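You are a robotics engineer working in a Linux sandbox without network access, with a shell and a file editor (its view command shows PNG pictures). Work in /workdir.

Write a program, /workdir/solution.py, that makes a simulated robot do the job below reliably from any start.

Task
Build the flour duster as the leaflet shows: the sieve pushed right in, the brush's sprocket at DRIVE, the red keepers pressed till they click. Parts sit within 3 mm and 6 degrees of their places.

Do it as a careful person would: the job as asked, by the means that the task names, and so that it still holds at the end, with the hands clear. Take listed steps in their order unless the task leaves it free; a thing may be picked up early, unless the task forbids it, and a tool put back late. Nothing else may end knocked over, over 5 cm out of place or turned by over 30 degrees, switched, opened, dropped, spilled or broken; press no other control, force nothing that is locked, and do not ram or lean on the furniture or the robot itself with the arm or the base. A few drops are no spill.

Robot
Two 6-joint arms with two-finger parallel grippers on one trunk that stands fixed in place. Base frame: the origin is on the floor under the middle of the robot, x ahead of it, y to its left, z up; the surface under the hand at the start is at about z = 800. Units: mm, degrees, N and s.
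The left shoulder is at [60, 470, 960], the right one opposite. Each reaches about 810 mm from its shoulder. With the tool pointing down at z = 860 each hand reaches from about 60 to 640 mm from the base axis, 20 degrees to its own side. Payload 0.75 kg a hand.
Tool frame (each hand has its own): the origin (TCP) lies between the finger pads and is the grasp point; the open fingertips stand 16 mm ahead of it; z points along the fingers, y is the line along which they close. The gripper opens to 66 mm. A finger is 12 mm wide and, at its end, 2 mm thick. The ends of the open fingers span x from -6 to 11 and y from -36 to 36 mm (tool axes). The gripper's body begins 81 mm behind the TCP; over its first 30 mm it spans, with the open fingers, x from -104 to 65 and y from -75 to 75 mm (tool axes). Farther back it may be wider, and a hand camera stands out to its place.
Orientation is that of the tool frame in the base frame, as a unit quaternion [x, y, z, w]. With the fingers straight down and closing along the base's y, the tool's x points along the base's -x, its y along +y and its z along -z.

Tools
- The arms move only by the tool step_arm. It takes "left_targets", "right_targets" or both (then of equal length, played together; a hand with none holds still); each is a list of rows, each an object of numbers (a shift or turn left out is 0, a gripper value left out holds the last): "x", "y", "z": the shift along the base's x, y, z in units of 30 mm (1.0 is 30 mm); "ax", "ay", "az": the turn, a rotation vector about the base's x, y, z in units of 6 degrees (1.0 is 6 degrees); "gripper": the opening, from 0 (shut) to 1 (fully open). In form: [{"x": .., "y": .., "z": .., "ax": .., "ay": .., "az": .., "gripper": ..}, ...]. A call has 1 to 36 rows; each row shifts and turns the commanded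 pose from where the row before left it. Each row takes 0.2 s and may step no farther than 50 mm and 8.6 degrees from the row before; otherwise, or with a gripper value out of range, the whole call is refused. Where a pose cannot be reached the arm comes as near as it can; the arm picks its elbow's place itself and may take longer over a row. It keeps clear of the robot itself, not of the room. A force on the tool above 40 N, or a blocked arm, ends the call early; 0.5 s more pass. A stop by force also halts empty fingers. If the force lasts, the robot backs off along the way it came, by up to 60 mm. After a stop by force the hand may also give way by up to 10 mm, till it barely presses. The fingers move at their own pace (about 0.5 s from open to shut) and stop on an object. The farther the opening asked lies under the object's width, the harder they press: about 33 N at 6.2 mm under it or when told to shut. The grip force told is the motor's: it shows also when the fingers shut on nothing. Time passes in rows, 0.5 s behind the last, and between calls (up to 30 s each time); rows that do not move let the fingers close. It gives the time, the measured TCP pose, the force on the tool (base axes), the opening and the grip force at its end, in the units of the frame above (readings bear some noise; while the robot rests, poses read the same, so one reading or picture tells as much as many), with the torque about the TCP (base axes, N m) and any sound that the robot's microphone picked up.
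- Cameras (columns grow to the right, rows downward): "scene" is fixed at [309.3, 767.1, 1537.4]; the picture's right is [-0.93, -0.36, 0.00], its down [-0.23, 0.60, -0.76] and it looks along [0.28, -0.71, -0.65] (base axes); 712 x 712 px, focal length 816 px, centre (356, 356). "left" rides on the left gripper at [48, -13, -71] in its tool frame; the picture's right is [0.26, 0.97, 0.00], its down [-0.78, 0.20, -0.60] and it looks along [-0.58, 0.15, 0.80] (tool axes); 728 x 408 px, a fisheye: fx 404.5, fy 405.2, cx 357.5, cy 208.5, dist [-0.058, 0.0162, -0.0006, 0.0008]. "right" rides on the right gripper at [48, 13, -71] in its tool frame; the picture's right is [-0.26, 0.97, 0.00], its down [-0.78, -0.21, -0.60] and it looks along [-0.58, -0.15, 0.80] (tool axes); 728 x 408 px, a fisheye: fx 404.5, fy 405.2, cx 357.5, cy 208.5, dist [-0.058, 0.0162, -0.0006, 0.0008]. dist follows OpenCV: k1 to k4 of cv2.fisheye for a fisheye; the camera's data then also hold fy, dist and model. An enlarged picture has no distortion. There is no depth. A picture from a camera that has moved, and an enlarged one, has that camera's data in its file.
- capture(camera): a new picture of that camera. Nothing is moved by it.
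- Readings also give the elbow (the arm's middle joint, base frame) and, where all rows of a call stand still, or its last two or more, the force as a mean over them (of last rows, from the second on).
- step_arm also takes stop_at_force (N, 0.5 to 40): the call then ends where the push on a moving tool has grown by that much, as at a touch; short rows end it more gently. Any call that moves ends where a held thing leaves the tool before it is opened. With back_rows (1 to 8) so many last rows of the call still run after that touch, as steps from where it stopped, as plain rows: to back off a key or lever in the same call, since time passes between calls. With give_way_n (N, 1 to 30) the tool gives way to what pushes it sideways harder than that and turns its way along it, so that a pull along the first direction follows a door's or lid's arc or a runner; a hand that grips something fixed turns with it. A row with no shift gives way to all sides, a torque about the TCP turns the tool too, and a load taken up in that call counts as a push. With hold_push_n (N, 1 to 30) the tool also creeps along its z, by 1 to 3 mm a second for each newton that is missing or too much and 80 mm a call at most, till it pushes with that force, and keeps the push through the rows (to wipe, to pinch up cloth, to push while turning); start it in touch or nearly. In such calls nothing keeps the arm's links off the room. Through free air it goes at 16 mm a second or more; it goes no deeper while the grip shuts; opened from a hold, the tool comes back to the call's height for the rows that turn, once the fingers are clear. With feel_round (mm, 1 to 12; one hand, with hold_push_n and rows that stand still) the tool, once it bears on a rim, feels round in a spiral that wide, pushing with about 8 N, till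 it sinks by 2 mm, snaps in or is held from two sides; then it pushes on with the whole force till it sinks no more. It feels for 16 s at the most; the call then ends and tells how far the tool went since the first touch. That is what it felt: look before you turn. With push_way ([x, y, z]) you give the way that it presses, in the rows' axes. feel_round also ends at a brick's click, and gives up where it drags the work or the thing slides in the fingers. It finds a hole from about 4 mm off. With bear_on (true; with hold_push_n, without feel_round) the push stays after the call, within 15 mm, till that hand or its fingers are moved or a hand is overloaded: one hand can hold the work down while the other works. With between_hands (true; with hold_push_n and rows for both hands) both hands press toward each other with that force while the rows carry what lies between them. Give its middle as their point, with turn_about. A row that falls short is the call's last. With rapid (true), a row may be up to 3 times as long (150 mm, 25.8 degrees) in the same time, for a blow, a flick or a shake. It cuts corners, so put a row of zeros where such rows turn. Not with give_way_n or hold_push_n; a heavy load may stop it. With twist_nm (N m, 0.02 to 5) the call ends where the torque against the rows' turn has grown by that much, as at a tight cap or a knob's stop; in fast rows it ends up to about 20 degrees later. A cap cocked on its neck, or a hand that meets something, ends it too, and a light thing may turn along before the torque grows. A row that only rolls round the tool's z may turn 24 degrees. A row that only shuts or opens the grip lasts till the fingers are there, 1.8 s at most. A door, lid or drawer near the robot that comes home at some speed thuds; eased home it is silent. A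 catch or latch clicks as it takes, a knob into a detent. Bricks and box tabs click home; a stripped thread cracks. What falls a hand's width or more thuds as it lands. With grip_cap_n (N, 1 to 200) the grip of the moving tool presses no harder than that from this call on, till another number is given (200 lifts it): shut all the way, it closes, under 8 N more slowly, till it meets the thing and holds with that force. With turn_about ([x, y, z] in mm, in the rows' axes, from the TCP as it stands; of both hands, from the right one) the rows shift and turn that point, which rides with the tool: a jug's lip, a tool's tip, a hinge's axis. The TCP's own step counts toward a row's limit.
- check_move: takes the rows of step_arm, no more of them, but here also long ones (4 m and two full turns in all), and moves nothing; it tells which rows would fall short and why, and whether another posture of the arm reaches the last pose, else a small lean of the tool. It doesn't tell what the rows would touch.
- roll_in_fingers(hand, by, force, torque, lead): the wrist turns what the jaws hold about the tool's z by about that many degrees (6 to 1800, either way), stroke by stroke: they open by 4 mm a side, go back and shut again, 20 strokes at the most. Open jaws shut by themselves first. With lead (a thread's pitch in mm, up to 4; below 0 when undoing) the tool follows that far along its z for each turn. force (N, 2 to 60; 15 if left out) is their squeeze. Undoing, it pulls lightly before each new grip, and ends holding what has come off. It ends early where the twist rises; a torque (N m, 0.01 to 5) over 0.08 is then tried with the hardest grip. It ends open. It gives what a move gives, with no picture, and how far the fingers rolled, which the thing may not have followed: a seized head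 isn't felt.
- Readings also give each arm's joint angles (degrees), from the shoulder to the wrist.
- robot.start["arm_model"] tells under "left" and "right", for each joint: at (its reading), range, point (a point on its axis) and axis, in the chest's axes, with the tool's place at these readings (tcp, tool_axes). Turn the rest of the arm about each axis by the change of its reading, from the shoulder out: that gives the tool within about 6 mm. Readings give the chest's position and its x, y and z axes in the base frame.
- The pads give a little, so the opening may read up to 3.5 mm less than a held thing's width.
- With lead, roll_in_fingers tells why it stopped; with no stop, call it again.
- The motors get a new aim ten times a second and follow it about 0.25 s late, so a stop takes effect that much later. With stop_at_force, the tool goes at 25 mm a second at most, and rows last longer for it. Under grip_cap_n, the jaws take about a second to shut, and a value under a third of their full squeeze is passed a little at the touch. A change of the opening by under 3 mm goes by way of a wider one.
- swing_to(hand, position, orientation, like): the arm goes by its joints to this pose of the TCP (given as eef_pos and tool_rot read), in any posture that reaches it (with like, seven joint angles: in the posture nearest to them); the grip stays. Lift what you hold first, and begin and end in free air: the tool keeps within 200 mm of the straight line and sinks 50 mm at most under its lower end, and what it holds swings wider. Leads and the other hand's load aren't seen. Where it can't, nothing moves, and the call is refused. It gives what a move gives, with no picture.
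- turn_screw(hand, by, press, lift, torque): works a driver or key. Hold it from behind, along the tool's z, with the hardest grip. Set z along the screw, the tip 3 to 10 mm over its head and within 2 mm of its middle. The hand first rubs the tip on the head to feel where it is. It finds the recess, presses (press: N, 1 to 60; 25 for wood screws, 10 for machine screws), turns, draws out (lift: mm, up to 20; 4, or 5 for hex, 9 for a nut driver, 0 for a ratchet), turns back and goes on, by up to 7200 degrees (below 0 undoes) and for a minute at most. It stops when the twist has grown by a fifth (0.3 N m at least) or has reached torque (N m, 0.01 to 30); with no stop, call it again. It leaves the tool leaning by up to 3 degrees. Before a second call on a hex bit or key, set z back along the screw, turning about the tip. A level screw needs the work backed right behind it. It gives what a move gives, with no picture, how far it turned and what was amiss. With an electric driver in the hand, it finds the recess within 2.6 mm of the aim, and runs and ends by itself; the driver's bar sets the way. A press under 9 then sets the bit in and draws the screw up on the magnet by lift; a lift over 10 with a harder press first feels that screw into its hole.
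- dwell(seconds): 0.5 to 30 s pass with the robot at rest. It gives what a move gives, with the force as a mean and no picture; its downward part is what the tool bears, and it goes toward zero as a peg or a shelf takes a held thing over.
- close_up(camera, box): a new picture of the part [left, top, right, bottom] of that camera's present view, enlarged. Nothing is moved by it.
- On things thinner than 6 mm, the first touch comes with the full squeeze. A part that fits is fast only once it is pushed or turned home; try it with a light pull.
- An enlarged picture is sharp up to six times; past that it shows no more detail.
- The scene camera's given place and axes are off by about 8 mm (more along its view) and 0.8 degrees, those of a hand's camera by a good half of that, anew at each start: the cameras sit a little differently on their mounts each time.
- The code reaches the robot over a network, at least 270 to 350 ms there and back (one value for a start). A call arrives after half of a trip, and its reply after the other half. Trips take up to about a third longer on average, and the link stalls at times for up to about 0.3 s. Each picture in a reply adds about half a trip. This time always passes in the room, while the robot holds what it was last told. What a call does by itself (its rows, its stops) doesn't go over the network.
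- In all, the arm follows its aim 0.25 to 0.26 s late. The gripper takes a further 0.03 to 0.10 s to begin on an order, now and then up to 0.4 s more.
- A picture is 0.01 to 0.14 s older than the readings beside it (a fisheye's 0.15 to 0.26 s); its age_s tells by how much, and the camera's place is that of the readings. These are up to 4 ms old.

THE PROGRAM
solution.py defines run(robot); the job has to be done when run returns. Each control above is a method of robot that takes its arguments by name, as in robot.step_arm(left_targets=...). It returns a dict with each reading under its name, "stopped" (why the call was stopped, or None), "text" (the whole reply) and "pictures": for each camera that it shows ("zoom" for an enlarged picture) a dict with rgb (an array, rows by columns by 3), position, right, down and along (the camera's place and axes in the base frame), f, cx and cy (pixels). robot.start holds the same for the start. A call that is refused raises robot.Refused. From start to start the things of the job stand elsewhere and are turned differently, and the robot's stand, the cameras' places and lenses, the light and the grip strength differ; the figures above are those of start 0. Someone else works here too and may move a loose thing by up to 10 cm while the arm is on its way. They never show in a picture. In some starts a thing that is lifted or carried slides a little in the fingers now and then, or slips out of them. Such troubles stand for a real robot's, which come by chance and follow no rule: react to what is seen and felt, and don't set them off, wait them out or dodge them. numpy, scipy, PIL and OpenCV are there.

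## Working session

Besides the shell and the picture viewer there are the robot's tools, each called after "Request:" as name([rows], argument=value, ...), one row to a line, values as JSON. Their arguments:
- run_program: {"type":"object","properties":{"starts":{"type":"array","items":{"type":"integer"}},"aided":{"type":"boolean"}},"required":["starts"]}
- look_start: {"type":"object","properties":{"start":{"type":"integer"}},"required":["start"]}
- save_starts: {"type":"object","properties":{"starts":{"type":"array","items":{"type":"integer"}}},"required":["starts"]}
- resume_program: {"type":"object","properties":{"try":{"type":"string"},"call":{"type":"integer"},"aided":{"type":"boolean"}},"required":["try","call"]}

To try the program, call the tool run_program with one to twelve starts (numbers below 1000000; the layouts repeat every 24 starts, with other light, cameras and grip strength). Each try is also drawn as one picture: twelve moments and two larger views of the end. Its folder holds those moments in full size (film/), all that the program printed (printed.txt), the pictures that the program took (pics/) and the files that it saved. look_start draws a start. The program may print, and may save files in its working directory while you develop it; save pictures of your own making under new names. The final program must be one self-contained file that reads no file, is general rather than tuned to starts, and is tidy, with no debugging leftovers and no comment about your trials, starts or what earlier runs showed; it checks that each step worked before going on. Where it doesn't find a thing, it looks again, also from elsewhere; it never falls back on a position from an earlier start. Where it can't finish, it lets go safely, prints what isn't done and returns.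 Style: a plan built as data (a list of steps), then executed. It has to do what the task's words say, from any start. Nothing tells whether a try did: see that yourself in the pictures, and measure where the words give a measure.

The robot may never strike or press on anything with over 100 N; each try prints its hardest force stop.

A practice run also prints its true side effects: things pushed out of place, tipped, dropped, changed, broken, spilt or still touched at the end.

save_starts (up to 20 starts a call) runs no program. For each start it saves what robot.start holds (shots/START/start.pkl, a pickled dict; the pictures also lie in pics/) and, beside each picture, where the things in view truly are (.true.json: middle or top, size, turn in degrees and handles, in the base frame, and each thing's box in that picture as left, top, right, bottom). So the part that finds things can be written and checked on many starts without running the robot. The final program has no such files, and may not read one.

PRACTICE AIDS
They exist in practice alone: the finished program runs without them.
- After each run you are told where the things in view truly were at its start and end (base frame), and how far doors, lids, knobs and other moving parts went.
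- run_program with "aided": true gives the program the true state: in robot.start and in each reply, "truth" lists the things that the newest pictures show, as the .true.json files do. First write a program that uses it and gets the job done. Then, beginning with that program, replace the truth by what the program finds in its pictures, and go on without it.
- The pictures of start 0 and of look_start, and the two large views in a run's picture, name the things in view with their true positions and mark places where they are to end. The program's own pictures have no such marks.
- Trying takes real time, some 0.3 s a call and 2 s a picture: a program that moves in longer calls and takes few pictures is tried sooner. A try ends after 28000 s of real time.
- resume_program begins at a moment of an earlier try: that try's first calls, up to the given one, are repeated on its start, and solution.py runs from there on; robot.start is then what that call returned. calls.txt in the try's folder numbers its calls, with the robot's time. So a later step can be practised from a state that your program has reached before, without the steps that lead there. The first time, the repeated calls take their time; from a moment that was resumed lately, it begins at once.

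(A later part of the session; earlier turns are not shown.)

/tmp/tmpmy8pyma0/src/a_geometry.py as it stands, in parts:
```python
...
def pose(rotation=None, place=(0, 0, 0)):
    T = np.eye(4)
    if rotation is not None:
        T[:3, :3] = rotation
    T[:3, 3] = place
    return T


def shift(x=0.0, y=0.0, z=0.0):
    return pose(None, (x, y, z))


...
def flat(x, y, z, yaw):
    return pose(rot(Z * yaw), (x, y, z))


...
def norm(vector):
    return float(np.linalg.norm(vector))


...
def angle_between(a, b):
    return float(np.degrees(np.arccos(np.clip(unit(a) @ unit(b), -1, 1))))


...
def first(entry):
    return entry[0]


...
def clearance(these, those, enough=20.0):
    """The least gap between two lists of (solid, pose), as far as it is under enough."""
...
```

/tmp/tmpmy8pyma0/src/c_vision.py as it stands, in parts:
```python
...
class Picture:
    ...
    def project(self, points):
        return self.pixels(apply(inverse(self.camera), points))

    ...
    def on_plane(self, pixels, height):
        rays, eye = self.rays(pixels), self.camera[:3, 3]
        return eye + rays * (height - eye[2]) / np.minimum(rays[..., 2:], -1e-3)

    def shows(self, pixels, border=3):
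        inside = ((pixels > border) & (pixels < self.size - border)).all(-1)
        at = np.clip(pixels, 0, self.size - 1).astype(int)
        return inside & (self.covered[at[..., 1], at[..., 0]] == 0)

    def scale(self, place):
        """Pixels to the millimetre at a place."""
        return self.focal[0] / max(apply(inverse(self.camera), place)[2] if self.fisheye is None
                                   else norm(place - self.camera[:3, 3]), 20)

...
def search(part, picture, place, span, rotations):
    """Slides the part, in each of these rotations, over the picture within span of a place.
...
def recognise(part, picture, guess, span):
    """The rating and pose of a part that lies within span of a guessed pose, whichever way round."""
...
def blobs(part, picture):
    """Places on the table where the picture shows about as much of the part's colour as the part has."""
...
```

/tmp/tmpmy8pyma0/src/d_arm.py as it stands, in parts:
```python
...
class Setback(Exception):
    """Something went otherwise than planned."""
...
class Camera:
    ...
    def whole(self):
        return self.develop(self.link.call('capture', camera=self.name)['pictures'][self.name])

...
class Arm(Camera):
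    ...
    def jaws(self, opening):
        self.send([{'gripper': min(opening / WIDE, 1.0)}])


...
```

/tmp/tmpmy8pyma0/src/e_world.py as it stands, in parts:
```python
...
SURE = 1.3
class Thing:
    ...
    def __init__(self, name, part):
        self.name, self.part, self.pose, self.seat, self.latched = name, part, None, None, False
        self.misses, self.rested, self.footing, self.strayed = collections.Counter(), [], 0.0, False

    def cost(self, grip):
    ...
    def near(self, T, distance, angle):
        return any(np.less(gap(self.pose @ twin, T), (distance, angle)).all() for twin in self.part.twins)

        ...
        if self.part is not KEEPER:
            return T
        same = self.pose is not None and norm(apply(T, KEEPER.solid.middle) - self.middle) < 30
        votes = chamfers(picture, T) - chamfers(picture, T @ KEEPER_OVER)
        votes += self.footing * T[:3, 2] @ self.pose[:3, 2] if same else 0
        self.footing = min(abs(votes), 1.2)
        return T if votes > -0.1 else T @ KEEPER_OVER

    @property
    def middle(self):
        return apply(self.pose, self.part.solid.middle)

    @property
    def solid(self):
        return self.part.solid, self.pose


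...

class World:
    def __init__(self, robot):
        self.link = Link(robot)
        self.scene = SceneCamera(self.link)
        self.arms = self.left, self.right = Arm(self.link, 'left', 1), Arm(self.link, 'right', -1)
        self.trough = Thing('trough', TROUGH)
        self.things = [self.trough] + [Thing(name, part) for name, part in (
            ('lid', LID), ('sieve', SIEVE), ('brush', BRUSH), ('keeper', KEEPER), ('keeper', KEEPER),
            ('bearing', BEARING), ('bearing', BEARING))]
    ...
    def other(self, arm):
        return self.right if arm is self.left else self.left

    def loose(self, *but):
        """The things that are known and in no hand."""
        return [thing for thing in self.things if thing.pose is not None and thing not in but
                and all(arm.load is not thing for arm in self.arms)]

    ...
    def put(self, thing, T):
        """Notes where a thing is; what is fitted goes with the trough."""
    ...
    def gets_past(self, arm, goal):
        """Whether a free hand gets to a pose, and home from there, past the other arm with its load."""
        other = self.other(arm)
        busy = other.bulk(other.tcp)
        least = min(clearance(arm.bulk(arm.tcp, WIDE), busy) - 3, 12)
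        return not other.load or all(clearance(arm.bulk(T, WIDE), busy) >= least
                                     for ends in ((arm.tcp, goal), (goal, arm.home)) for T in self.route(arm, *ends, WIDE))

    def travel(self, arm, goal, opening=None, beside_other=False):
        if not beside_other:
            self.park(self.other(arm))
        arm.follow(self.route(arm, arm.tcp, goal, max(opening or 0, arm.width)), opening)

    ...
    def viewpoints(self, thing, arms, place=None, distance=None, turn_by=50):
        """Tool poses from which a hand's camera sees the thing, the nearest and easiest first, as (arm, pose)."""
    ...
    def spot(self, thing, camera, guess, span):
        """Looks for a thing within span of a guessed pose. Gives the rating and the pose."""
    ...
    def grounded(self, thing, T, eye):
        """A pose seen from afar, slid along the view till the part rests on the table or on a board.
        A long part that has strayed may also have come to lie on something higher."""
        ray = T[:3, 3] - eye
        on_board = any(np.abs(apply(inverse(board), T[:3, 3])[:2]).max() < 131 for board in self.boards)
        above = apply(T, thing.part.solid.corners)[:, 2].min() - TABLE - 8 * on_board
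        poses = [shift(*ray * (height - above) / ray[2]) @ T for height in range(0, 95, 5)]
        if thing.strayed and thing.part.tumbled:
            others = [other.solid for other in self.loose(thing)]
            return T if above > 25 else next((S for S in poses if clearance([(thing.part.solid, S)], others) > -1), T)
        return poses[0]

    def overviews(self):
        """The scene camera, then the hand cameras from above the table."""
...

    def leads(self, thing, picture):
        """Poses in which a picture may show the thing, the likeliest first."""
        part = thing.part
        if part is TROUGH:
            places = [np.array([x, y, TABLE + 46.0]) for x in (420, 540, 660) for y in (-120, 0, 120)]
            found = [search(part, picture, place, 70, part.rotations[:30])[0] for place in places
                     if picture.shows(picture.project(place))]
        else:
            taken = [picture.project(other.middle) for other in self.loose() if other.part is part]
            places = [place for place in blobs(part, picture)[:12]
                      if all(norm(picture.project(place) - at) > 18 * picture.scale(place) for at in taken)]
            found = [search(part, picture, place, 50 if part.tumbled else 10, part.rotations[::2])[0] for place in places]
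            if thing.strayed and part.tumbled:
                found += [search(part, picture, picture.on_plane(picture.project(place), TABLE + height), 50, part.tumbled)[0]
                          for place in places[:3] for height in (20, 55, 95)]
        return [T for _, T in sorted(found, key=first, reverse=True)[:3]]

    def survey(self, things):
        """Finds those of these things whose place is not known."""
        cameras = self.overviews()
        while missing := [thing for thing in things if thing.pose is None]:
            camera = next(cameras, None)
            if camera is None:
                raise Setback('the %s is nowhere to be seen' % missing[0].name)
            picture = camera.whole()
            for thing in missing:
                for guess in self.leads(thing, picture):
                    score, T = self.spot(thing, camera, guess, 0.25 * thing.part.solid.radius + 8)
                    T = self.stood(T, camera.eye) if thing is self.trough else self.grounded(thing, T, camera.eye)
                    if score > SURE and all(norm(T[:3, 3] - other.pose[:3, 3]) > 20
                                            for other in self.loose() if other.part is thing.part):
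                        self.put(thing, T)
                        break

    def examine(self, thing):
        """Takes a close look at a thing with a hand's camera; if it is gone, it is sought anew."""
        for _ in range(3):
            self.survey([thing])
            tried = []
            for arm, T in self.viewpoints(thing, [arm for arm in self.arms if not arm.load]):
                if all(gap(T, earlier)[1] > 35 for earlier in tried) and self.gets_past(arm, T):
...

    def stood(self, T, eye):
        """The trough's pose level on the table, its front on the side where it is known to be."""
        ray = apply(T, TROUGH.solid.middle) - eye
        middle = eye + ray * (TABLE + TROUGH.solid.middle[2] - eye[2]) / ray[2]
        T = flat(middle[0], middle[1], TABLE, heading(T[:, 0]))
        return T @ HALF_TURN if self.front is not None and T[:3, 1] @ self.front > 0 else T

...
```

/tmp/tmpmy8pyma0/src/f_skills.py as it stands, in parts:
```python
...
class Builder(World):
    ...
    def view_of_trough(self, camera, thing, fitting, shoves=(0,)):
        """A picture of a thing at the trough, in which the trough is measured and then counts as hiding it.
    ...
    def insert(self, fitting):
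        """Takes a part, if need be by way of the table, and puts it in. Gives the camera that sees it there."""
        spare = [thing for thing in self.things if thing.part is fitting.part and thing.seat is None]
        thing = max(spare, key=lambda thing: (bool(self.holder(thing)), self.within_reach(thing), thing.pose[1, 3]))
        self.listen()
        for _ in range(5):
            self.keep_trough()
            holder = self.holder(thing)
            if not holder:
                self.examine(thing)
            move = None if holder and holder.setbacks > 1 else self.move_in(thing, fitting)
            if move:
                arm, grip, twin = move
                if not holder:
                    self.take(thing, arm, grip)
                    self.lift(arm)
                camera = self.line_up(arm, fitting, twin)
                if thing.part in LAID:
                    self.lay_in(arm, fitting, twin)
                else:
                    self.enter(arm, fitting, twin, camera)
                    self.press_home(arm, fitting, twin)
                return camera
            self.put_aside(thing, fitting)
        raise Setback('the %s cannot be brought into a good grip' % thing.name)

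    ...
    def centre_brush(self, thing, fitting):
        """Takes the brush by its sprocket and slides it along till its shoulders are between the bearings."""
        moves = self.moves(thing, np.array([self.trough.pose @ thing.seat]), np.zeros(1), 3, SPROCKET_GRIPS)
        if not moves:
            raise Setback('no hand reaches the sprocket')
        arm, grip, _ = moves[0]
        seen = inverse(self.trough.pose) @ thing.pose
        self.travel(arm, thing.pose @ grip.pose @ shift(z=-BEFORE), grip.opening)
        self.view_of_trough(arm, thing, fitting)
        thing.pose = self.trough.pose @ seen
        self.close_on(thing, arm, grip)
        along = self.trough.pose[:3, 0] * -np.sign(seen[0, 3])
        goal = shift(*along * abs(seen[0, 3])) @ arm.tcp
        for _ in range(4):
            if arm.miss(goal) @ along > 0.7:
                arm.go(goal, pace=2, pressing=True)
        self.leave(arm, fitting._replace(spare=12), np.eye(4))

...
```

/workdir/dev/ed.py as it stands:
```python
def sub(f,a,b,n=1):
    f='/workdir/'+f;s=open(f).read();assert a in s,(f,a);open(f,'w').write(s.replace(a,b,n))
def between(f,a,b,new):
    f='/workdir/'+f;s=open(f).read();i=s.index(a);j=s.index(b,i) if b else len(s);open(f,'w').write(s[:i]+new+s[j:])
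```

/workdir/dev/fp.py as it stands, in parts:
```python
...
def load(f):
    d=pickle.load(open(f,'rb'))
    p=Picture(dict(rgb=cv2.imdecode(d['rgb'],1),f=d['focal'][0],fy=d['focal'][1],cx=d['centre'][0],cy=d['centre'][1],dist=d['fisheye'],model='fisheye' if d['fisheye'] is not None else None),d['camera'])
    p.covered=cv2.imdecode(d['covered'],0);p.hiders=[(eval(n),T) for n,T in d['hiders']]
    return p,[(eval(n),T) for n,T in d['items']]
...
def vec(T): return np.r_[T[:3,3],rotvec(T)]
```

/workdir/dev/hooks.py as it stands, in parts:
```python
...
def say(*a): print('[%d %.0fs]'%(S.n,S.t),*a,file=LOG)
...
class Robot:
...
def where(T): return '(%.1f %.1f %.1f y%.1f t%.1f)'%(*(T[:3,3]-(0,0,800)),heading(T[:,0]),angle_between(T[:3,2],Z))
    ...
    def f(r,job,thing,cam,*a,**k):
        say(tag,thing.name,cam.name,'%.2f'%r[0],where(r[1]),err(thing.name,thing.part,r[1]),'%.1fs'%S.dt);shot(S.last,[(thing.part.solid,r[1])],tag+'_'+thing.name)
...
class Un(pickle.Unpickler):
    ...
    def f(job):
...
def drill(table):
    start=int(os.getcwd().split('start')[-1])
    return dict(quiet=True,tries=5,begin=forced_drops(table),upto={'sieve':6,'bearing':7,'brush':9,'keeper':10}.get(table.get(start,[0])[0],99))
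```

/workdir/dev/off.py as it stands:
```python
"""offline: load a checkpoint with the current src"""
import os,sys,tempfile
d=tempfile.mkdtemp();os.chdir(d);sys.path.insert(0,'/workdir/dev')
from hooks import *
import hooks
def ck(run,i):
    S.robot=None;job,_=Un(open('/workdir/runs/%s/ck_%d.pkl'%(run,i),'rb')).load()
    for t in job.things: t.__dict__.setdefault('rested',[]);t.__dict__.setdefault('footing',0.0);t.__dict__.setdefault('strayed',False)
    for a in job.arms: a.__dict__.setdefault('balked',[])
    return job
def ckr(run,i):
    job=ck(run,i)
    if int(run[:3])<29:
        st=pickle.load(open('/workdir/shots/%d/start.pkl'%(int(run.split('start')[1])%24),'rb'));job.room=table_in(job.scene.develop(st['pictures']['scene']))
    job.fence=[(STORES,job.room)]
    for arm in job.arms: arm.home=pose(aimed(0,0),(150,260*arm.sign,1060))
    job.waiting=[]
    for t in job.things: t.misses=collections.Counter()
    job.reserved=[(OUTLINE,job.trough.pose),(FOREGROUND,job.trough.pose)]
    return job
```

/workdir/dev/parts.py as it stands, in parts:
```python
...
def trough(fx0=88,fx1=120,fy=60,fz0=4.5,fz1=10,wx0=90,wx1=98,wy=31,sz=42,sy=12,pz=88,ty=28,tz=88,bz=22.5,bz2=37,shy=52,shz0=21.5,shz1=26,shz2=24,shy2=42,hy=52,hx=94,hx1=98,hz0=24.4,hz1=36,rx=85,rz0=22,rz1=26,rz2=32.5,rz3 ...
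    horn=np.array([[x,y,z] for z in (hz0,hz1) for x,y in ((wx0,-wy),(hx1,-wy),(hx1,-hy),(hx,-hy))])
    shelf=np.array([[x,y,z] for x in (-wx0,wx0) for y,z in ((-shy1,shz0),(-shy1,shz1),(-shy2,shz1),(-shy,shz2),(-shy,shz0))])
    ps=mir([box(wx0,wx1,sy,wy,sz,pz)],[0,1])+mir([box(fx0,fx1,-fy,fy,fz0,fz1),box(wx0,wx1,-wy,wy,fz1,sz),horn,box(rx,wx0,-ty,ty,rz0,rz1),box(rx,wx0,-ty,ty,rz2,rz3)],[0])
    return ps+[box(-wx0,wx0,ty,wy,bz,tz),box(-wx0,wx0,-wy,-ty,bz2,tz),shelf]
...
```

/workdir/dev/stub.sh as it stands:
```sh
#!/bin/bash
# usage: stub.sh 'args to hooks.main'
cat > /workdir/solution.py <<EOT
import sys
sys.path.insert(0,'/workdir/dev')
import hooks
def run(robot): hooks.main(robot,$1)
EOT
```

View /workdir/v/a.png

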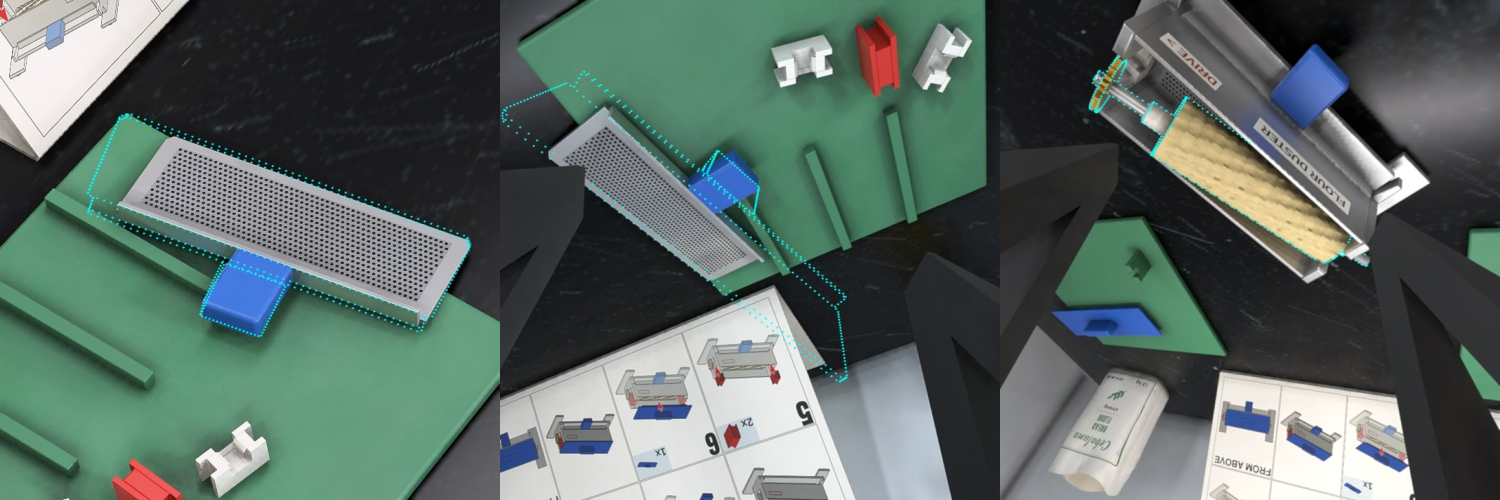

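```bash
cd /workdir && python - <<'E'
import sys;sys.path.insert(0,'dev')
from ed import *
sub('src/e_world.py','''            return T if above > 25 else next((S for S in poses if clearance([(thing.part.solid, S)], others) > -1), T)
''','''            if above > 25 and clearance([(thing.part.solid, T)], others, 30) < 30:
                return T
            return next((S for S in poses if clearance([(thing.part.solid, S)], others) > -1), T)
''')
between('src/e_world.py','''    def leads(''','''    def stood(''','''    def leads(self, thing, picture):
        """Poses in which a picture may show the thing, the likeliest first."""
        part = thing.part
        if part is TROUGH:
            places = [np.array([x, y, TABLE + 46.0]) for x in (420, 540, 660) for y in (-120, 0, 120)]
            found = [search(part, picture, place, 70, part.rotations[:30])[0] for place in places
                     if picture.shows(picture.project(place))]
        else:
            taken = [picture.project(other.middle) for other in self.loose() if other.part is part]
            places = [place for place in blobs(part, picture)[:12]
                      if all(norm(picture.project(place) - at) > 18 * picture.scale(place) for at in taken)]
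            found = [search(part, picture, place, 50 if part.tumbled else 10, part.rotations[::2])[0] for place in places]
        yield from best_three(found)
        if thing.tumbling:
            places = [picture.on_plane(picture.project(place), TABLE + up) for place in places[:3] for up in (20, 55, 95)]
            yield from best_three(search(part, picture, place, 50, part.tumbled)[0] for place in places)

    def seek(self, thing, camera, picture):
        """Follows a picture's leads till one is convincing, and notes the best if that will do."""
        best = (SURE, None)
        for guess in self.leads(thing, picture):
            score, T = self.spot(thing, camera, guess, 0.25 * thing.part.solid.radius + 8)
            T = self.stood(T, camera.eye) if thing is self.trough else self.grounded(thing, T, camera.eye)
            if all(norm(T[:3, 3] - other.pose[:3, 3]) > 20 for other in self.loose() if other.part is thing.part):
                score -= 0.15 * sum(np.less(gap(T, wrong), (30, 15)).all() for wrong in thing.refuted)
                best = max(best, (score, T), key=first)
            if best[0] > SURE + 0.3 * thing.tumbling:
                break
        if best[1] is not None:
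            self.put(thing, best[1])

    def survey(self, things):
        """Finds those of these things whose place is not known."""
        cameras = self.overviews()
        while missing := [thing for thing in things if thing.pose is None]:
            camera = next(cameras, None)
            if camera is None:
                missing[0].refuted = []
                raise Setback('the %s is nowhere to be seen' % missing[0].name)
            picture = camera.whole()
            for thing in missing:
                self.seek(thing, camera, picture)

    def examine(self, thing):
        """Takes a close look at a thing with a hand's camera; if it is gone, it is sought anew. Gives the arm."""
        for _ in range(3):
            self.survey([thing])
            tried = []
            for arm, T in self.viewpoints(thing, [arm for arm in self.arms if not arm.load]):
                if all(gap(T, earlier)[1] > 35 for earlier in tried) and self.gets_past(arm, T):
                    tried.append(T)
                    self.travel(arm, T, WIDE)
                    score, found = self.spot(thing, arm, thing.pose, 30)
                    if score > SURE or score > 0.9 and thing.near(found, 12, 5):
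                        self.put(thing, self.stood(found, arm.eye) if thing is self.trough else found)
                        thing.refuted = []
                        return arm
                    if len(tried) == 2 or score < 0.9:
                        break
            thing.refuted.append(thing.pose)
            thing.pose, thing.strayed = None, True
        raise Setback('the %s cannot be made out' % thing.name)

''')
sub('src/e_world.py','''        self.misses, self.rested, self.footing, self.strayed = collections.Counter(), [], 0.0, False
''','''        self.misses, self.rested, self.refuted, self.footing, self.strayed = collections.Counter(), [], [], 0.0, False
''')
sub('src/e_world.py','''    @property
    def middle(self):''','''    @property
    def tumbling(self):
        """Whether it is a long part that may have come to lie any way."""
        return self.strayed and bool(self.part.tumbled)

    @property
    def middle(self):''')
sub('src/e_world.py','''        if thing.strayed and thing.part.tumbled:
            others''','''        if thing.tumbling:
            others''')
sub('src/e_world.py','''class World:''','''def best_three(found):
    return [T for _, T in sorted(found, key=first, reverse=True)[:3]]


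class World:''')
sub('src/f_skills.py','''            if not holder:
                self.examine(thing)
            move = None if''','''            if not holder:
                camera = self.examine(thing)
                if thing.part is BRUSH and thing.near(self.trough.pose @ fitting.seat, 42, 15):
                    self.view_of_trough(camera, thing, fitting)
                    return self.centre_brush(thing, fitting)
            move = None if''')
sub('src/f_skills.py','''        moves = self.moves(thing, np.array([self.trough.pose @ thing.seat]), np.zeros(1), 3, SPROCKET_GRIPS)
''','''        seats = np.array([self.trough.pose @ fitting.seat])
        moves = [move for margin in (3, 1.5, 0) for move in self.moves(thing, seats, np.zeros(1), margin, SPROCKET_GRIPS)]
''')
sub('dev/off.py',"t.__dict__.setdefault('rested',[]);","t.__dict__.setdefault('rested',[]);t.__dict__.setdefault('refuted',[]);")
E
grep -n "return self.examine\|= self.examine" src/*.py
cat > dev/t_108.py <<'E'
import sys;sys.path.insert(0,'/workdir/dev')
from fp import *
p,items=load('runs/050_start108/fits/088_spot_sieve.pkl')
for yaw in (-169,-157,-180):
    s,T=recognise(SIEVE,p,flat(645,222,813,yaw),34);print(s,vec(T),angle_between(T[:3,2],Z))
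E
python dev/t_108.py
```

```text
src/f_skills.py:610:                camera = self.examine(thing)
1.9607923860496843 [ 637.99  231.66  818.83    0.55   10.8  -168.56] 7.308102248259231
1.9608970183067798 [ 637.98  231.67  818.83    0.55   10.8  -168.56] 7.308265150207374
1.960396570985687 [ 637.99  231.66  818.82    0.56   10.8  -168.56] 7.307975491431372
```

```bash
cd /workdir && cat >> dev/hooks.py <<'E'
def random_drops(p=0.22,most=3):
    """dev: let go of a part somewhere along a carry"""
    chance=np.random.default_rng(int(os.getcwd().split('start')[-1]));left=[most];f=Arm.follow
    def follow(arm,path,*a,**k):
        if arm.load and left[0] and len(path)>6 and sys._getframe(1).f_code.co_name=='travel' and chance.uniform()<p:
            left[0]-=1;n=int(chance.uniform(0.15,1)*len(path))+1
            f(arm,path[:n]);say('FORCED DROP',arm.load.name,n,len(path),where(arm.tcp@arm.hold))
            arm.jaws(66);arm.go(shift(z=25)@arm.tcp);arm.jaws(0);raise Setback('forced drop')
        return f(arm,path,*a,**k)
    Arm.follow=follow
def mixed(table,**k):
    start=int(os.getcwd().split('start')[-1])
    return drill(table) if start in table else dict(quiet=True,tries=8,begin=lambda job:random_drops(**k))
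E
dev/stub.sh "**hooks.mixed({109:('brush',(-20,0,-5)),114:('brush',(-7,0,-22))})"
```

```text
(no output)
```

Request:
run_program(starts=[109,114,200,201,202,203,204,205,206,207,208,209], aided=true)

```text
start 109: the program ran to its end; ended at 588 s after 280 calls; force stops 0; side effects: none; picture: runs/051_start109/film.png
truly, at the start (base frame, mm): flour duster trough middle [666.0, 27.0, 844.0], turned -81.0 degrees; sieve drawer middle [708.0, 380.0, 824.0], turned 96.0 degrees; shaft bearing middle [484.0, 145.0, 809.0], turned -90.0 degrees; shaft bearing middle [486.0, 76.0, 809.0], turned 60.0 degrees; brush roller middle [536.0, -263.0, 833.0], turned -89.0 degrees; duster lid middle [663.0, -313.0, 824.0], turned -83.0 degrees; bearing keeper middle [449.0, 418.0, 813.0], turned -151.0 degrees; bearing keeper middle [540.0, 300.0, 821.0], turned -33.0 degrees; green fittings board middle [610.0, -257.0, 818.0], turned -89.0 degrees
truly, at the end (base frame, mm): flour duster trough middle [382.0, 53.0, 844.0], turned -145.0 degrees; sieve drawer middle [369.0, 72.0, 837.0], turned -145.0 degrees; shaft bearing middle [306.0, -1.0, 851.0], turned -145.0 degrees; shaft bearing middle [459.0, 107.0, 851.0], turned 35.0 degrees; brush roller middle [379.0, 51.0, 856.0], turned -145.0 degrees; duster lid middle [663.0, -313.0, 824.0], turned -83.0 degrees; bearing keeper middle [449.0, 418.0, 813.0], turned -151.0 degrees; bearing keeper middle [540.0, 300.0, 821.0], turned -33.0 degrees; green fittings board middle [610.0, -257.0, 818.0], turned -89.0 degrees
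truly, parts that move: dial turns from 0 (shut) to 355 (open) degrees: 0 at the start, 0 to 0 on the way, 0 at the end

start 114: the program ran to its end; ended at 556 s after 250 calls; force stops 1, the hardest at 40 N; side effects: none; picture: runs/051_start114/film.png
truly, at the start (base frame, mm): flour duster trough middle [628.0, 24.0, 844.0], turned -97.0 degrees; sieve drawer middle [669.0, 295.0, 824.0], turned 77.0 degrees; shaft bearing middle [535.0, 415.0, 817.0], turned -103.0 degrees; shaft bearing middle [461.0, 61.0, 809.0], turned -15.0 degrees; brush roller middle [537.0, -267.0, 833.0], turned -96.0 degrees; duster lid middle [459.0, -248.0, 821.0], turned 86.0 degrees; bearing keeper middle [431.0, 300.0, 813.0], turned -84.0 degrees; bearing keeper middle [461.0, 220.0, 813.0], turned 6.0 degrees; green parts board middle [635.0, 330.0, 808.0], turned -93.0 degrees
truly, at the end (base frame, mm): flour duster trough middle [384.0, 41.0, 844.0], turned -145.0 degrees; sieve drawer middle [369.0, 60.0, 837.0], turned -145.0 degrees; shaft bearing middle [461.0, 95.0, 851.0], turned -145.0 degrees; shaft bearing middle [307.0, -13.0, 851.0], turned 35.0 degrees; brush roller middle [380.0, 38.0, 856.0], turned -145.0 degrees; duster lid middle [458.0, -248.0, 821.0], turned 86.0 degrees; bearing keeper middle [431.0, 300.0, 813.0], turned -84.0 degrees; bearing keeper middle [461.0, 220.0, 813.0], turned 6.0 degrees; green fittings board middle [611.0, -272.0, 818.0], turned -96.0 degrees
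truly, parts that move: dial turns from 0 (shut) to 355 (open) degrees: 0 at the start, 0 to 0 on the way, 0 at the end

start 200: the program ran to its end; ended at 613 s after 294 calls; force stops 0; side effects: none; picture: runs/051_start200/film.png
truly, at the start (base frame, mm): flour duster trough middle [604.0, 33.0, 844.0], turned -126.0 degrees; sieve drawer middle [716.0, 361.0, 824.0], turned 16.0 degrees; shaft bearing middle [582.0, 319.0, 817.0], turned 124.0 degrees; shaft bearing middle [569.0, 216.0, 817.0], turned 56.0 degrees; brush roller middle [512.0, -326.0, 833.0], turned -76.0 degrees; duster lid middle [646.0, -377.0, 824.0], turned -97.0 degrees; bearing keeper middle [559.0, 458.0, 821.0], turned -102.0 degrees; bearing keeper middle [533.0, 346.0, 821.0], turned 18.0 degrees
truly, at the end (base frame, mm): flour duster trough middle [378.0, 53.0, 844.0], turned -146.0 degrees; sieve drawer middle [365.0, 73.0, 837.0], turned -146.0 degrees; shaft bearing middle [457.0, 104.0, 851.0], turned 34.0 degrees; shaft bearing middle [300.0, 0.0, 851.0], turned 33.0 degrees; brush roller middle [375.0, 50.0, 856.0], turned -146.0 degrees; duster lid middle [377.0, 52.0, 896.0], turned -146.0 degrees; bearing keeper middle [456.0, 104.0, 874.0], turned -147.0 degrees; bearing keeper middle [300.0, 1.0, 874.0], turned 34.0 degrees
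truly, parts that move: dial turns from 0 (shut) to 355 (open) degrees: 0 at the start, 0 to 0 on the way, 0 at the end

start 201: the program ran to its end; ended at 775 s after 364 calls; force stops 0; side effects: none; picture: runs/051_start201/film.png
truly, at the start (base frame, mm): flour duster trough middle [618.0, 75.0, 844.0], turned -78.0 degrees; sieve drawer middle [736.0, 466.0, 820.0], turned 121.0 degrees; shaft bearing middle [581.0, 353.0, 817.0], turned 39.0 degrees; shaft bearing middle [458.0, 184.0, 809.0], turned -180.0 degrees; brush roller middle [568.0, -225.0, 833.0], turned -89.0 degrees; duster lid middle [352.0, -134.0, 816.0], turned -77.0 degrees; bearing keeper middle [357.0, 411.0, 813.0], turned -164.0 degrees; bearing keeper middle [610.0, 410.0, 821.0], turned -24.0 degrees
truly, at the end (base frame, mm): flour duster trough middle [382.0, 52.0, 844.0], turned -146.0 degrees; sieve drawer middle [368.0, 72.0, 837.0], turned -146.0 degrees; shaft bearing middle [460.0, 104.0, 851.0], turned 34.0 degrees; shaft bearing middle [303.0, -1.0, 851.0], turned -146.0 degrees; brush roller middle [378.0, 49.0, 856.0], turned -146.0 degrees; duster lid middle [381.0, 52.0, 896.0], turned -146.0 degrees; bearing keeper middle [460.0, 104.0, 874.0], turned -146.0 degrees; bearing keeper middle [304.0, -1.0, 874.0], turned -146.0 degrees
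truly, parts that move: dial turns from 0 (shut) to 355 (open) degrees: 0 at the start, 0 to 0 on the way, 0 at the end

start 202: the program ran to its end; ended at 1138 s after 517 calls; force stops 0; side effects: none; picture: runs/051_start202/film.png
truly, at the start (base frame, mm): flour duster trough middle [403.0, 59.0, 844.0], turned 33.0 degrees; sieve drawer middle [441.0, 306.0, 812.0], turned -17.0 degrees; shaft bearing middle [567.0, 21.0, 809.0], turned 175.0 degrees; shaft bearing middle [582.0, 86.0, 809.0], turned 177.0 degrees; brush roller middle [515.0, -231.0, 833.0], turned -82.0 degrees; duster lid middle [650.0, -242.0, 824.0], turned 140.0 degrees; bearing keeper middle [593.0, 343.0, 821.0], turned 96.0 degrees; bearing keeper middle [607.0, 168.0, 813.0], turned 119.0 degrees; green fittings board middle [588.0, -217.0, 818.0], turned -82.0 degrees
truly, at the end (base frame, mm): flour duster trough middle [382.0, 46.0, 844.0], turned -142.0 degrees; sieve drawer middle [367.0, 65.0, 837.0], turned -142.0 degrees; shaft bearing middle [308.0, -12.0, 851.0], turned -141.0 degrees; shaft bearing middle [455.0, 104.0, 851.0], turned 38.0 degrees; brush roller middle [379.0, 44.0, 856.0], turned -141.0 degrees; duster lid middle [431.0, 2.0, 821.0], turned -142.0 degrees; bearing keeper middle [455.0, 104.0, 874.0], turned 39.0 degrees; bearing keeper middle [308.0, -12.0, 874.0], turned 38.0 degrees
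truly, parts that move: dial turns from 0 (shut) to 355 (open) degrees: 0 at the start, 0 to 0 on the way, 0 at the end

start 203: the program ran to its end; ended at 888 s after 441 calls; force stops 0; side effects: none; picture: runs/051_start203/film.png
truly, at the start (base frame, mm): flour duster trough middle [655.0, 8.0, 844.0], turned -89.0 degrees; sieve drawer middle [700.0, 339.0, 824.0], turned -84.0 degrees; shaft bearing middle [492.0, 204.0, 808.0], turned -130.0 degrees; shaft bearing middle [529.0, 114.0, 809.0], turned 122.0 degrees; brush roller middle [533.0, -331.0, 833.0], turned -74.0 degrees; duster lid middle [632.0, -305.0, 824.0], turned -95.0 degrees; bearing keeper middle [515.0, 309.0, 821.0], turned 76.0 degrees; bearing keeper middle [561.0, 213.0, 821.0], turned -52.0 degrees
truly, at the end (base frame, mm): flour duster trough middle [369.0, 61.0, 844.0], turned -144.0 degrees; sieve drawer middle [356.0, 80.0, 837.0], turned -144.0 degrees; shaft bearing middle [445.0, 117.0, 851.0], turned -144.0 degrees; brush roller middle [367.0, 58.0, 856.0], turned -143.0 degrees; duster lid middle [369.0, 61.0, 896.0], turned -144.0 degrees; bearing keeper middle [445.0, 116.0, 874.0], turned 37.0 degrees; bearing keeper middle [294.0, 5.0, 874.0], turned -144.0 degrees
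truly, parts that move: dial turns from 0 (shut) to 355 (open) degrees: 0 at the start, 0 to 0 on the way, 0 at the end

start 204: the program ran to its end; ended at 828 s after 392 calls; force stops 0; side effects: none; picture: runs/051_start204/film.png
truly, at the start (base frame, mm): flour duster trough middle [653.0, 58.0, 844.0], turned -2.0 degrees; sieve drawer middle [687.0, 201.0, 815.0], turned 177.0 degrees; shaft bearing middle [587.0, 335.0, 817.0], turned 166.0 degrees; shaft bearing middle [629.0, 415.0, 817.0], turned -128.0 degrees; brush roller middle [531.0, -283.0, 833.0], turned -100.0 degrees; duster lid middle [660.0, -300.0, 824.0], turned -100.0 degrees; bearing keeper middle [605.0, 377.0, 821.0], turned -95.0 degrees; bearing keeper middle [460.0, 158.0, 813.0], turned 30.0 degrees; green parts board middle [640.0, 320.0, 808.0], turned -90.0 degrees; dial middle [540.0, 600.0, 848.0], turned to 0.0 degrees (shut 0.0, open 355.0); kitchen timer middle [540.0, 600.0, 817.0], turned -90.0 degrees
truly, at the end (base frame, mm): flour duster trough middle [391.0, 52.0, 844.0], turned -145.0 degrees; sieve drawer middle [376.0, 72.0, 837.0], turned -145.0 degrees; shaft bearing middle [314.0, -3.0, 851.0], turned -145.0 degrees; brush roller middle [388.0, 49.0, 856.0], turned -145.0 degrees; duster lid middle [389.0, 52.0, 896.0], turned -145.0 degrees; bearing keeper middle [467.0, 107.0, 874.0], turned -145.0 degrees; bearing keeper middle [314.0, -2.0, 874.0], turned 36.0 degrees
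truly, parts that move: dial turns from 0 (shut) to 355 (open) degrees: 0 at the start, 0 to 0 on the way, 0 at the end

start 205: the program ran to its end; ended at 714 s after 350 calls; force stops 0; side effects: none; picture: runs/051_start205/film.png
truly, at the start (base frame, mm): flour duster trough middle [666.0, 27.0, 844.0], turned -81.0 degrees; sieve drawer middle [708.0, 379.0, 824.0], turned 96.0 degrees; shaft bearing middle [484.0, 145.0, 809.0], turned -90.0 degrees; shaft bearing middle [486.0, 76.0, 809.0], turned 60.0 degrees; brush roller middle [536.0, -263.0, 833.0], turned -89.0 degrees; duster lid middle [663.0, -313.0, 824.0], turned -83.0 degrees; bearing keeper middle [449.0, 418.0, 813.0], turned -151.0 degrees; bearing keeper middle [540.0, 300.0, 821.0], turned -33.0 degrees; green parts board middle [640.0, 320.0, 808.0], turned -90.0 degrees
truly, at the end (base frame, mm): flour duster trough middle [390.0, 54.0, 844.0], turned -145.0 degrees; sieve drawer middle [377.0, 74.0, 837.0], turned -145.0 degrees; shaft bearing middle [314.0, -1.0, 851.0], turned -144.0 degrees; shaft bearing middle [467.0, 109.0, 851.0], turned 36.0 degrees; brush roller middle [388.0, 51.0, 856.0], turned -145.0 degrees; duster lid middle [389.0, 53.0, 896.0], turned 35.0 degrees; bearing keeper middle [467.0, 109.0, 874.0], turned -144.0 degrees; bearing keeper middle [314.0, 0.0, 874.0], turned -145.0 degrees
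truly, parts that move: dial turns from 0 (shut) to 355 (open) degrees: 0 at the start, 0 to 0 on the way, 0 at the end

start 206: the program ran to its end; ended at 722 s after 339 calls; force stops 0; side effects: none; picture: runs/051_start206/film.png
truly, at the start (base frame, mm): flour duster trough middle [624.0, 22.0, 844.0], turned -173.0 degrees; sieve drawer middle [635.0, 287.0, 820.0], turned 81.0 degrees; shaft bearing middle [530.0, 317.0, 817.0], turned -113.0 degrees; shaft bearing middle [408.0, 104.0, 809.0], turned -141.0 degrees; brush roller middle [526.0, -308.0, 833.0], turned -64.0 degrees; duster lid middle [618.0, -220.0, 824.0], turned 122.0 degrees; bearing keeper middle [529.0, 437.0, 821.0], turned -64.0 degrees; bearing keeper middle [470.0, 392.0, 813.0], turned -101.0 degrees; green parts board middle [640.0, 320.0, 808.0], turned -90.0 degrees
truly, at the end (base frame, mm): flour duster trough middle [379.0, 58.0, 844.0], turned -145.0 degrees; sieve drawer middle [365.0, 77.0, 837.0], turned -145.0 degrees; shaft bearing middle [455.0, 111.0, 851.0], turned -145.0 degrees; shaft bearing middle [302.0, 3.0, 851.0], turned -145.0 degrees; brush roller middle [376.0, 55.0, 856.0], turned -145.0 degrees; duster lid middle [378.0, 57.0, 896.0], turned -145.0 degrees; bearing keeper middle [455.0, 112.0, 874.0], turned -145.0 degrees; bearing keeper middle [302.0, 3.0, 874.0], turned -144.0 degrees
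truly, parts that move: dial turns from 0 (shut) to 355 (open) degrees: 0 at the start, 0 to 0 on the way, 0 at the end

start 207: the program ran to its end; ended at 632 s after 288 calls; force stops 0; side effects: none; picture: runs/051_start207/film.png
truly, at the start (base frame, mm): flour duster trough middle [668.0, -67.0, 844.0], turned -84.0 degrees; sieve drawer middle [711.0, 220.0, 824.0], turned -90.0 degrees; shaft bearing middle [630.0, 333.0, 817.0], turned -87.0 degrees; shaft bearing middle [556.0, -145.0, 809.0], turned 38.0 degrees; brush roller middle [511.0, -376.0, 833.0], turned -87.0 degrees; duster lid middle [601.0, -419.0, 824.0], turned 90.0 degrees; bearing keeper middle [410.0, 86.0, 813.0], turned 34.0 degrees; bearing keeper middle [482.0, 123.0, 808.0], turned -115.0 degrees; green parts board middle [640.0, 220.0, 808.0], turned -90.0 degrees
truly, at the end (base frame, mm): flour duster trough middle [379.0, 23.0, 844.0], turned -146.0 degrees; sieve drawer middle [367.0, 43.0, 837.0], turned -146.0 degrees; shaft bearing middle [458.0, 75.0, 851.0], turned -146.0 degrees; shaft bearing middle [302.0, -30.0, 851.0], turned -146.0 degrees; brush roller middle [376.0, 20.0, 856.0], turned -146.0 degrees; duster lid middle [379.0, 22.0, 896.0], turned 34.0 degrees; bearing keeper middle [302.0, -30.0, 874.0], turned 34.0 degrees
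truly, parts that move: dial turns from 0 (shut) to 355 (open) degrees: 0 at the start, 0 to 0 on the way, 0 at the end

start 208: the program ran to its end; ended at 1117 s after 583 calls; force stops 0; side effects: none; picture: runs/051_start208/film.png
truly, at the start (base frame, mm): flour duster trough middle [684.0, 75.0, 844.0], turned 156.0 degrees; sieve drawer middle [543.0, 498.0, 814.0], turned -172.0 degrees; shaft bearing middle [499.0, 98.0, 809.0], turned 20.0 degrees; shaft bearing middle [585.0, 213.0, 809.0], turned 25.0 degrees; brush roller middle [571.0, -262.0, 833.0], turned -82.0 degrees; duster lid middle [742.0, -301.0, 824.0], turned -96.0 degrees; bearing keeper middle [634.0, 386.0, 821.0], turned 99.0 degrees; bearing keeper middle [502.0, 181.0, 813.0], turned -115.0 degrees; green parts board middle [690.0, 379.0, 808.0], turned -91.0 degrees; green fittings board middle [644.0, -248.0, 818.0], turned -82.0 degrees
truly, at the end (base frame, mm): flour duster trough middle [422.0, 41.0, 844.0], turned -144.0 degrees; sieve drawer middle [407.0, 60.0, 837.0], turned -144.0 degrees; shaft bearing middle [454.0, 154.0, 815.0], turned -136.0 degrees; shaft bearing middle [498.0, 95.0, 851.0], turned 36.0 degrees; brush roller middle [571.0, -262.0, 833.0], turned -82.0 degrees; duster lid middle [742.0, -301.0, 824.0], turned -96.0 degrees; bearing keeper middle [634.0, 386.0, 821.0], turned 99.0 degrees; bearing keeper middle [502.0, 181.0, 813.0], turned -115.0 degrees
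truly, parts that move: dial turns from 0 (shut) to 355 (open) degrees: 0 at the start, 0 to 0 on the way, 0 at the end

start 209: the program ran to its end; ended at 990 s after 520 calls; force stops 0; side effects: none; picture: runs/051_start209/film.png
truly, at the start (base frame, mm): flour duster trough middle [571.0, -53.0, 844.0], turned 157.0 degrees; sieve drawer middle [635.0, 381.0, 815.0], turned 81.0 degrees; shaft bearing middle [514.0, 251.0, 817.0], turned 112.0 degrees; shaft bearing middle [589.0, 92.0, 809.0], turned -59.0 degrees; brush roller middle [561.0, -346.0, 833.0], turned -89.0 degrees; duster lid middle [666.0, -438.0, 824.0], turned -91.0 degrees; bearing keeper middle [445.0, 373.0, 813.0], turned -10.0 degrees; bearing keeper middle [527.0, 296.0, 821.0], turned -32.0 degrees; tool box lid middle [570.0, 885.0, 975.0], turned to -0.0 degrees (shut 0.0, open 100.0); dial middle [540.0, 550.0, 848.0], turned to 0.0 degrees (shut 0.0, open 355.0); steel tool box middle [575.0, 894.0, 885.0], turned -90.0 degrees; kitchen timer middle [540.0, 550.0, 817.0], turned -90.0 degrees
truly, at the end (base frame, mm): flour duster trough middle [387.0, 49.0, 844.0], turned -149.0 degrees; sieve drawer middle [375.0, 70.0, 837.0], turned -149.0 degrees; shaft bearing middle [467.0, 97.0, 851.0], turned 31.0 degrees; shaft bearing middle [439.0, 173.0, 808.0], turned 75.0 degrees; brush roller middle [561.0, -346.0, 833.0], turned -89.0 degrees; duster lid middle [666.0, -438.0, 824.0], turned -91.0 degrees; bearing keeper middle [445.0, 373.0, 813.0], turned -10.0 degrees; bearing keeper middle [527.0, 296.0, 821.0], turned -32.0 degrees
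truly, parts that move: tool box lid turns from 0 (shut) to 100 (open) degrees: -0 at the start, -0 to -0 on the way, -0 at the end; dial turns from 0 (shut) to 355 (open) degrees: 0 at the start, 0 to 0 on the way, 0 at the end
```

```bash
cd /workdir && for s in 109 114 200 201 202 203 204 205 206 207 208 209; do echo == $s; grep "PRINT\|FORCED\|STOPPED\|Error" runs/051_start$s/trace.txt | grep -v "forced drop" | cut -c1-120 | awk '{k=$0; sub(/^\[[^]]*\]/,"",k); if(k!=last) print; last=k}'; done
```

```text
== 109
[133 271s] STOPPED stopped in row 11 (left hand): the held thing left the tool; the commanded pose is now the measured o
[133 271s] PRINT push the sieve in: the left arm did not get there: stopped in row 11 (left hand): the held thing left t
[236 482s] FORCED DROP ('brush', (-20, 0, -5))
[257 536s] PRINT lay the brush in: the brush does not sit in its place
== 114
[69 160s] STOPPED stopped in row 9 (left hand): the held thing left the tool; the commanded pose is now the measured one
[71 162s] PRINT bring the trough within reach: the left arm did not get there: stopped in row 9 (left hand): the held th
[94 213s] STOPPED stopped in row 2 (left hand): the force on the tool passed its limit at 40 N (the readings are from af
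[96 216s] PRINT bring the trough within reach: the left arm did not get there: stopped in row 2 (left hand): the force o
[207 455s] FORCED DROP ('brush', (-7, 0, -22))
== 200
[74 161s] PRINT push the sieve in: the sieve is not where it was
[114 236s] FORCED DROP bearing 5 16 (569.0 276.2 61.6 y109.4 t1.1)
[232 480s] FORCED DROP keeper 9 18 (504.6 224.9 111.2 y21.4 t1.5)
== 201
[184 406s] FORCED DROP brush 13 21 (484.2 -59.9 146.4 y-121.0 t9.9)
[305 651s] FORCED DROP lid 3 14 (370.5 -171.6 88.3 y14.4 t1.0)
[324 682s] STOPPED stopped in row 9 (right hand): the held thing left the tool; the commanded pose is now the measured o
[324 682s] PRINT put the lid on: the right arm did not get there: stopped in row 9 (right hand): the held thing left the
== 202
[261 549s] FORCED DROP lid 17 18 (419.1 34.9 115.9 y-147.2 t2.1)
[278 585s] PRINT put the lid on: the lid does not sit in its place
[317 676s] PRINT put the lid on: the lid is nowhere to be seen
[516 1134s] PRINT Not done: put the lid on
== 203
[157 321s] FORCED DROP bearing 4 11 (441.9 244.6 112.2 y59.8 t0.3)
[320 652s] FORCED DROP keeper 3 11 (527.9 301.6 61.6 y75.4 t0.1)
[390 782s] FORCED DROP lid 21 21 (376.7 52.9 117.6 y35.7 t3.4)
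[404 809s] PRINT put the lid on: the lid does not sit in its place
== 204
[171 349s] FORCED DROP bearing 6 18 (576.9 300.8 109.9 y168.9 t1.6)
[193 393s] FORCED DROP bearing 7 17 (551.6 234.2 111.4 y-2.7 t2.1)
[236 493s] PRINT seat the bearing at DRIVE: the bearing clings to a finger
[310 657s] FORCED DROP keeper 4 14 (599.0 344.7 65.5 y80.5 t0.8)
== 205
[125 264s] STOPPED stopped in row 8 (left hand): the held thing left the tool; the commanded pose is now the measured on
[125 264s] PRINT push the sieve in: the left arm did not get there: stopped in row 8 (left hand): the held thing left th
[143 292s] FORCED DROP sieve 8 13 (331.1 196.8 41.8 y-123.5 t0.8)
[163 322s] FORCED DROP sieve 5 9 (325.7 170.8 43.6 y-134.1 t0.4)
== 206
[210 434s] FORCED DROP brush 22 25 (390.0 38.5 129.0 y-140.1 t6.9)
[319 669s] PRINT put the lid on: the lid cannot be held steady over its place
== 207
== 208
[105 228s] FORCED DROP bearing 6 9 (508.3 144.4 85.1 y45.8 t0.1)
[214 435s] PRINT seat the bearing at DRIVE: the bearing is nowhere to be seen
[582 1112s] PRINT Not done: seat the bearing at DRIVE
== 209
[126 272s] FORCED DROP bearing 6 21 (572.2 122.8 67.0 y137.1 t6.1)
[182 366s] PRINT seat the bearing at DRIVE: the bearing is nowhere to be seen
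[519 985s] PRINT Not done: seat the bearing at DRIVE
```

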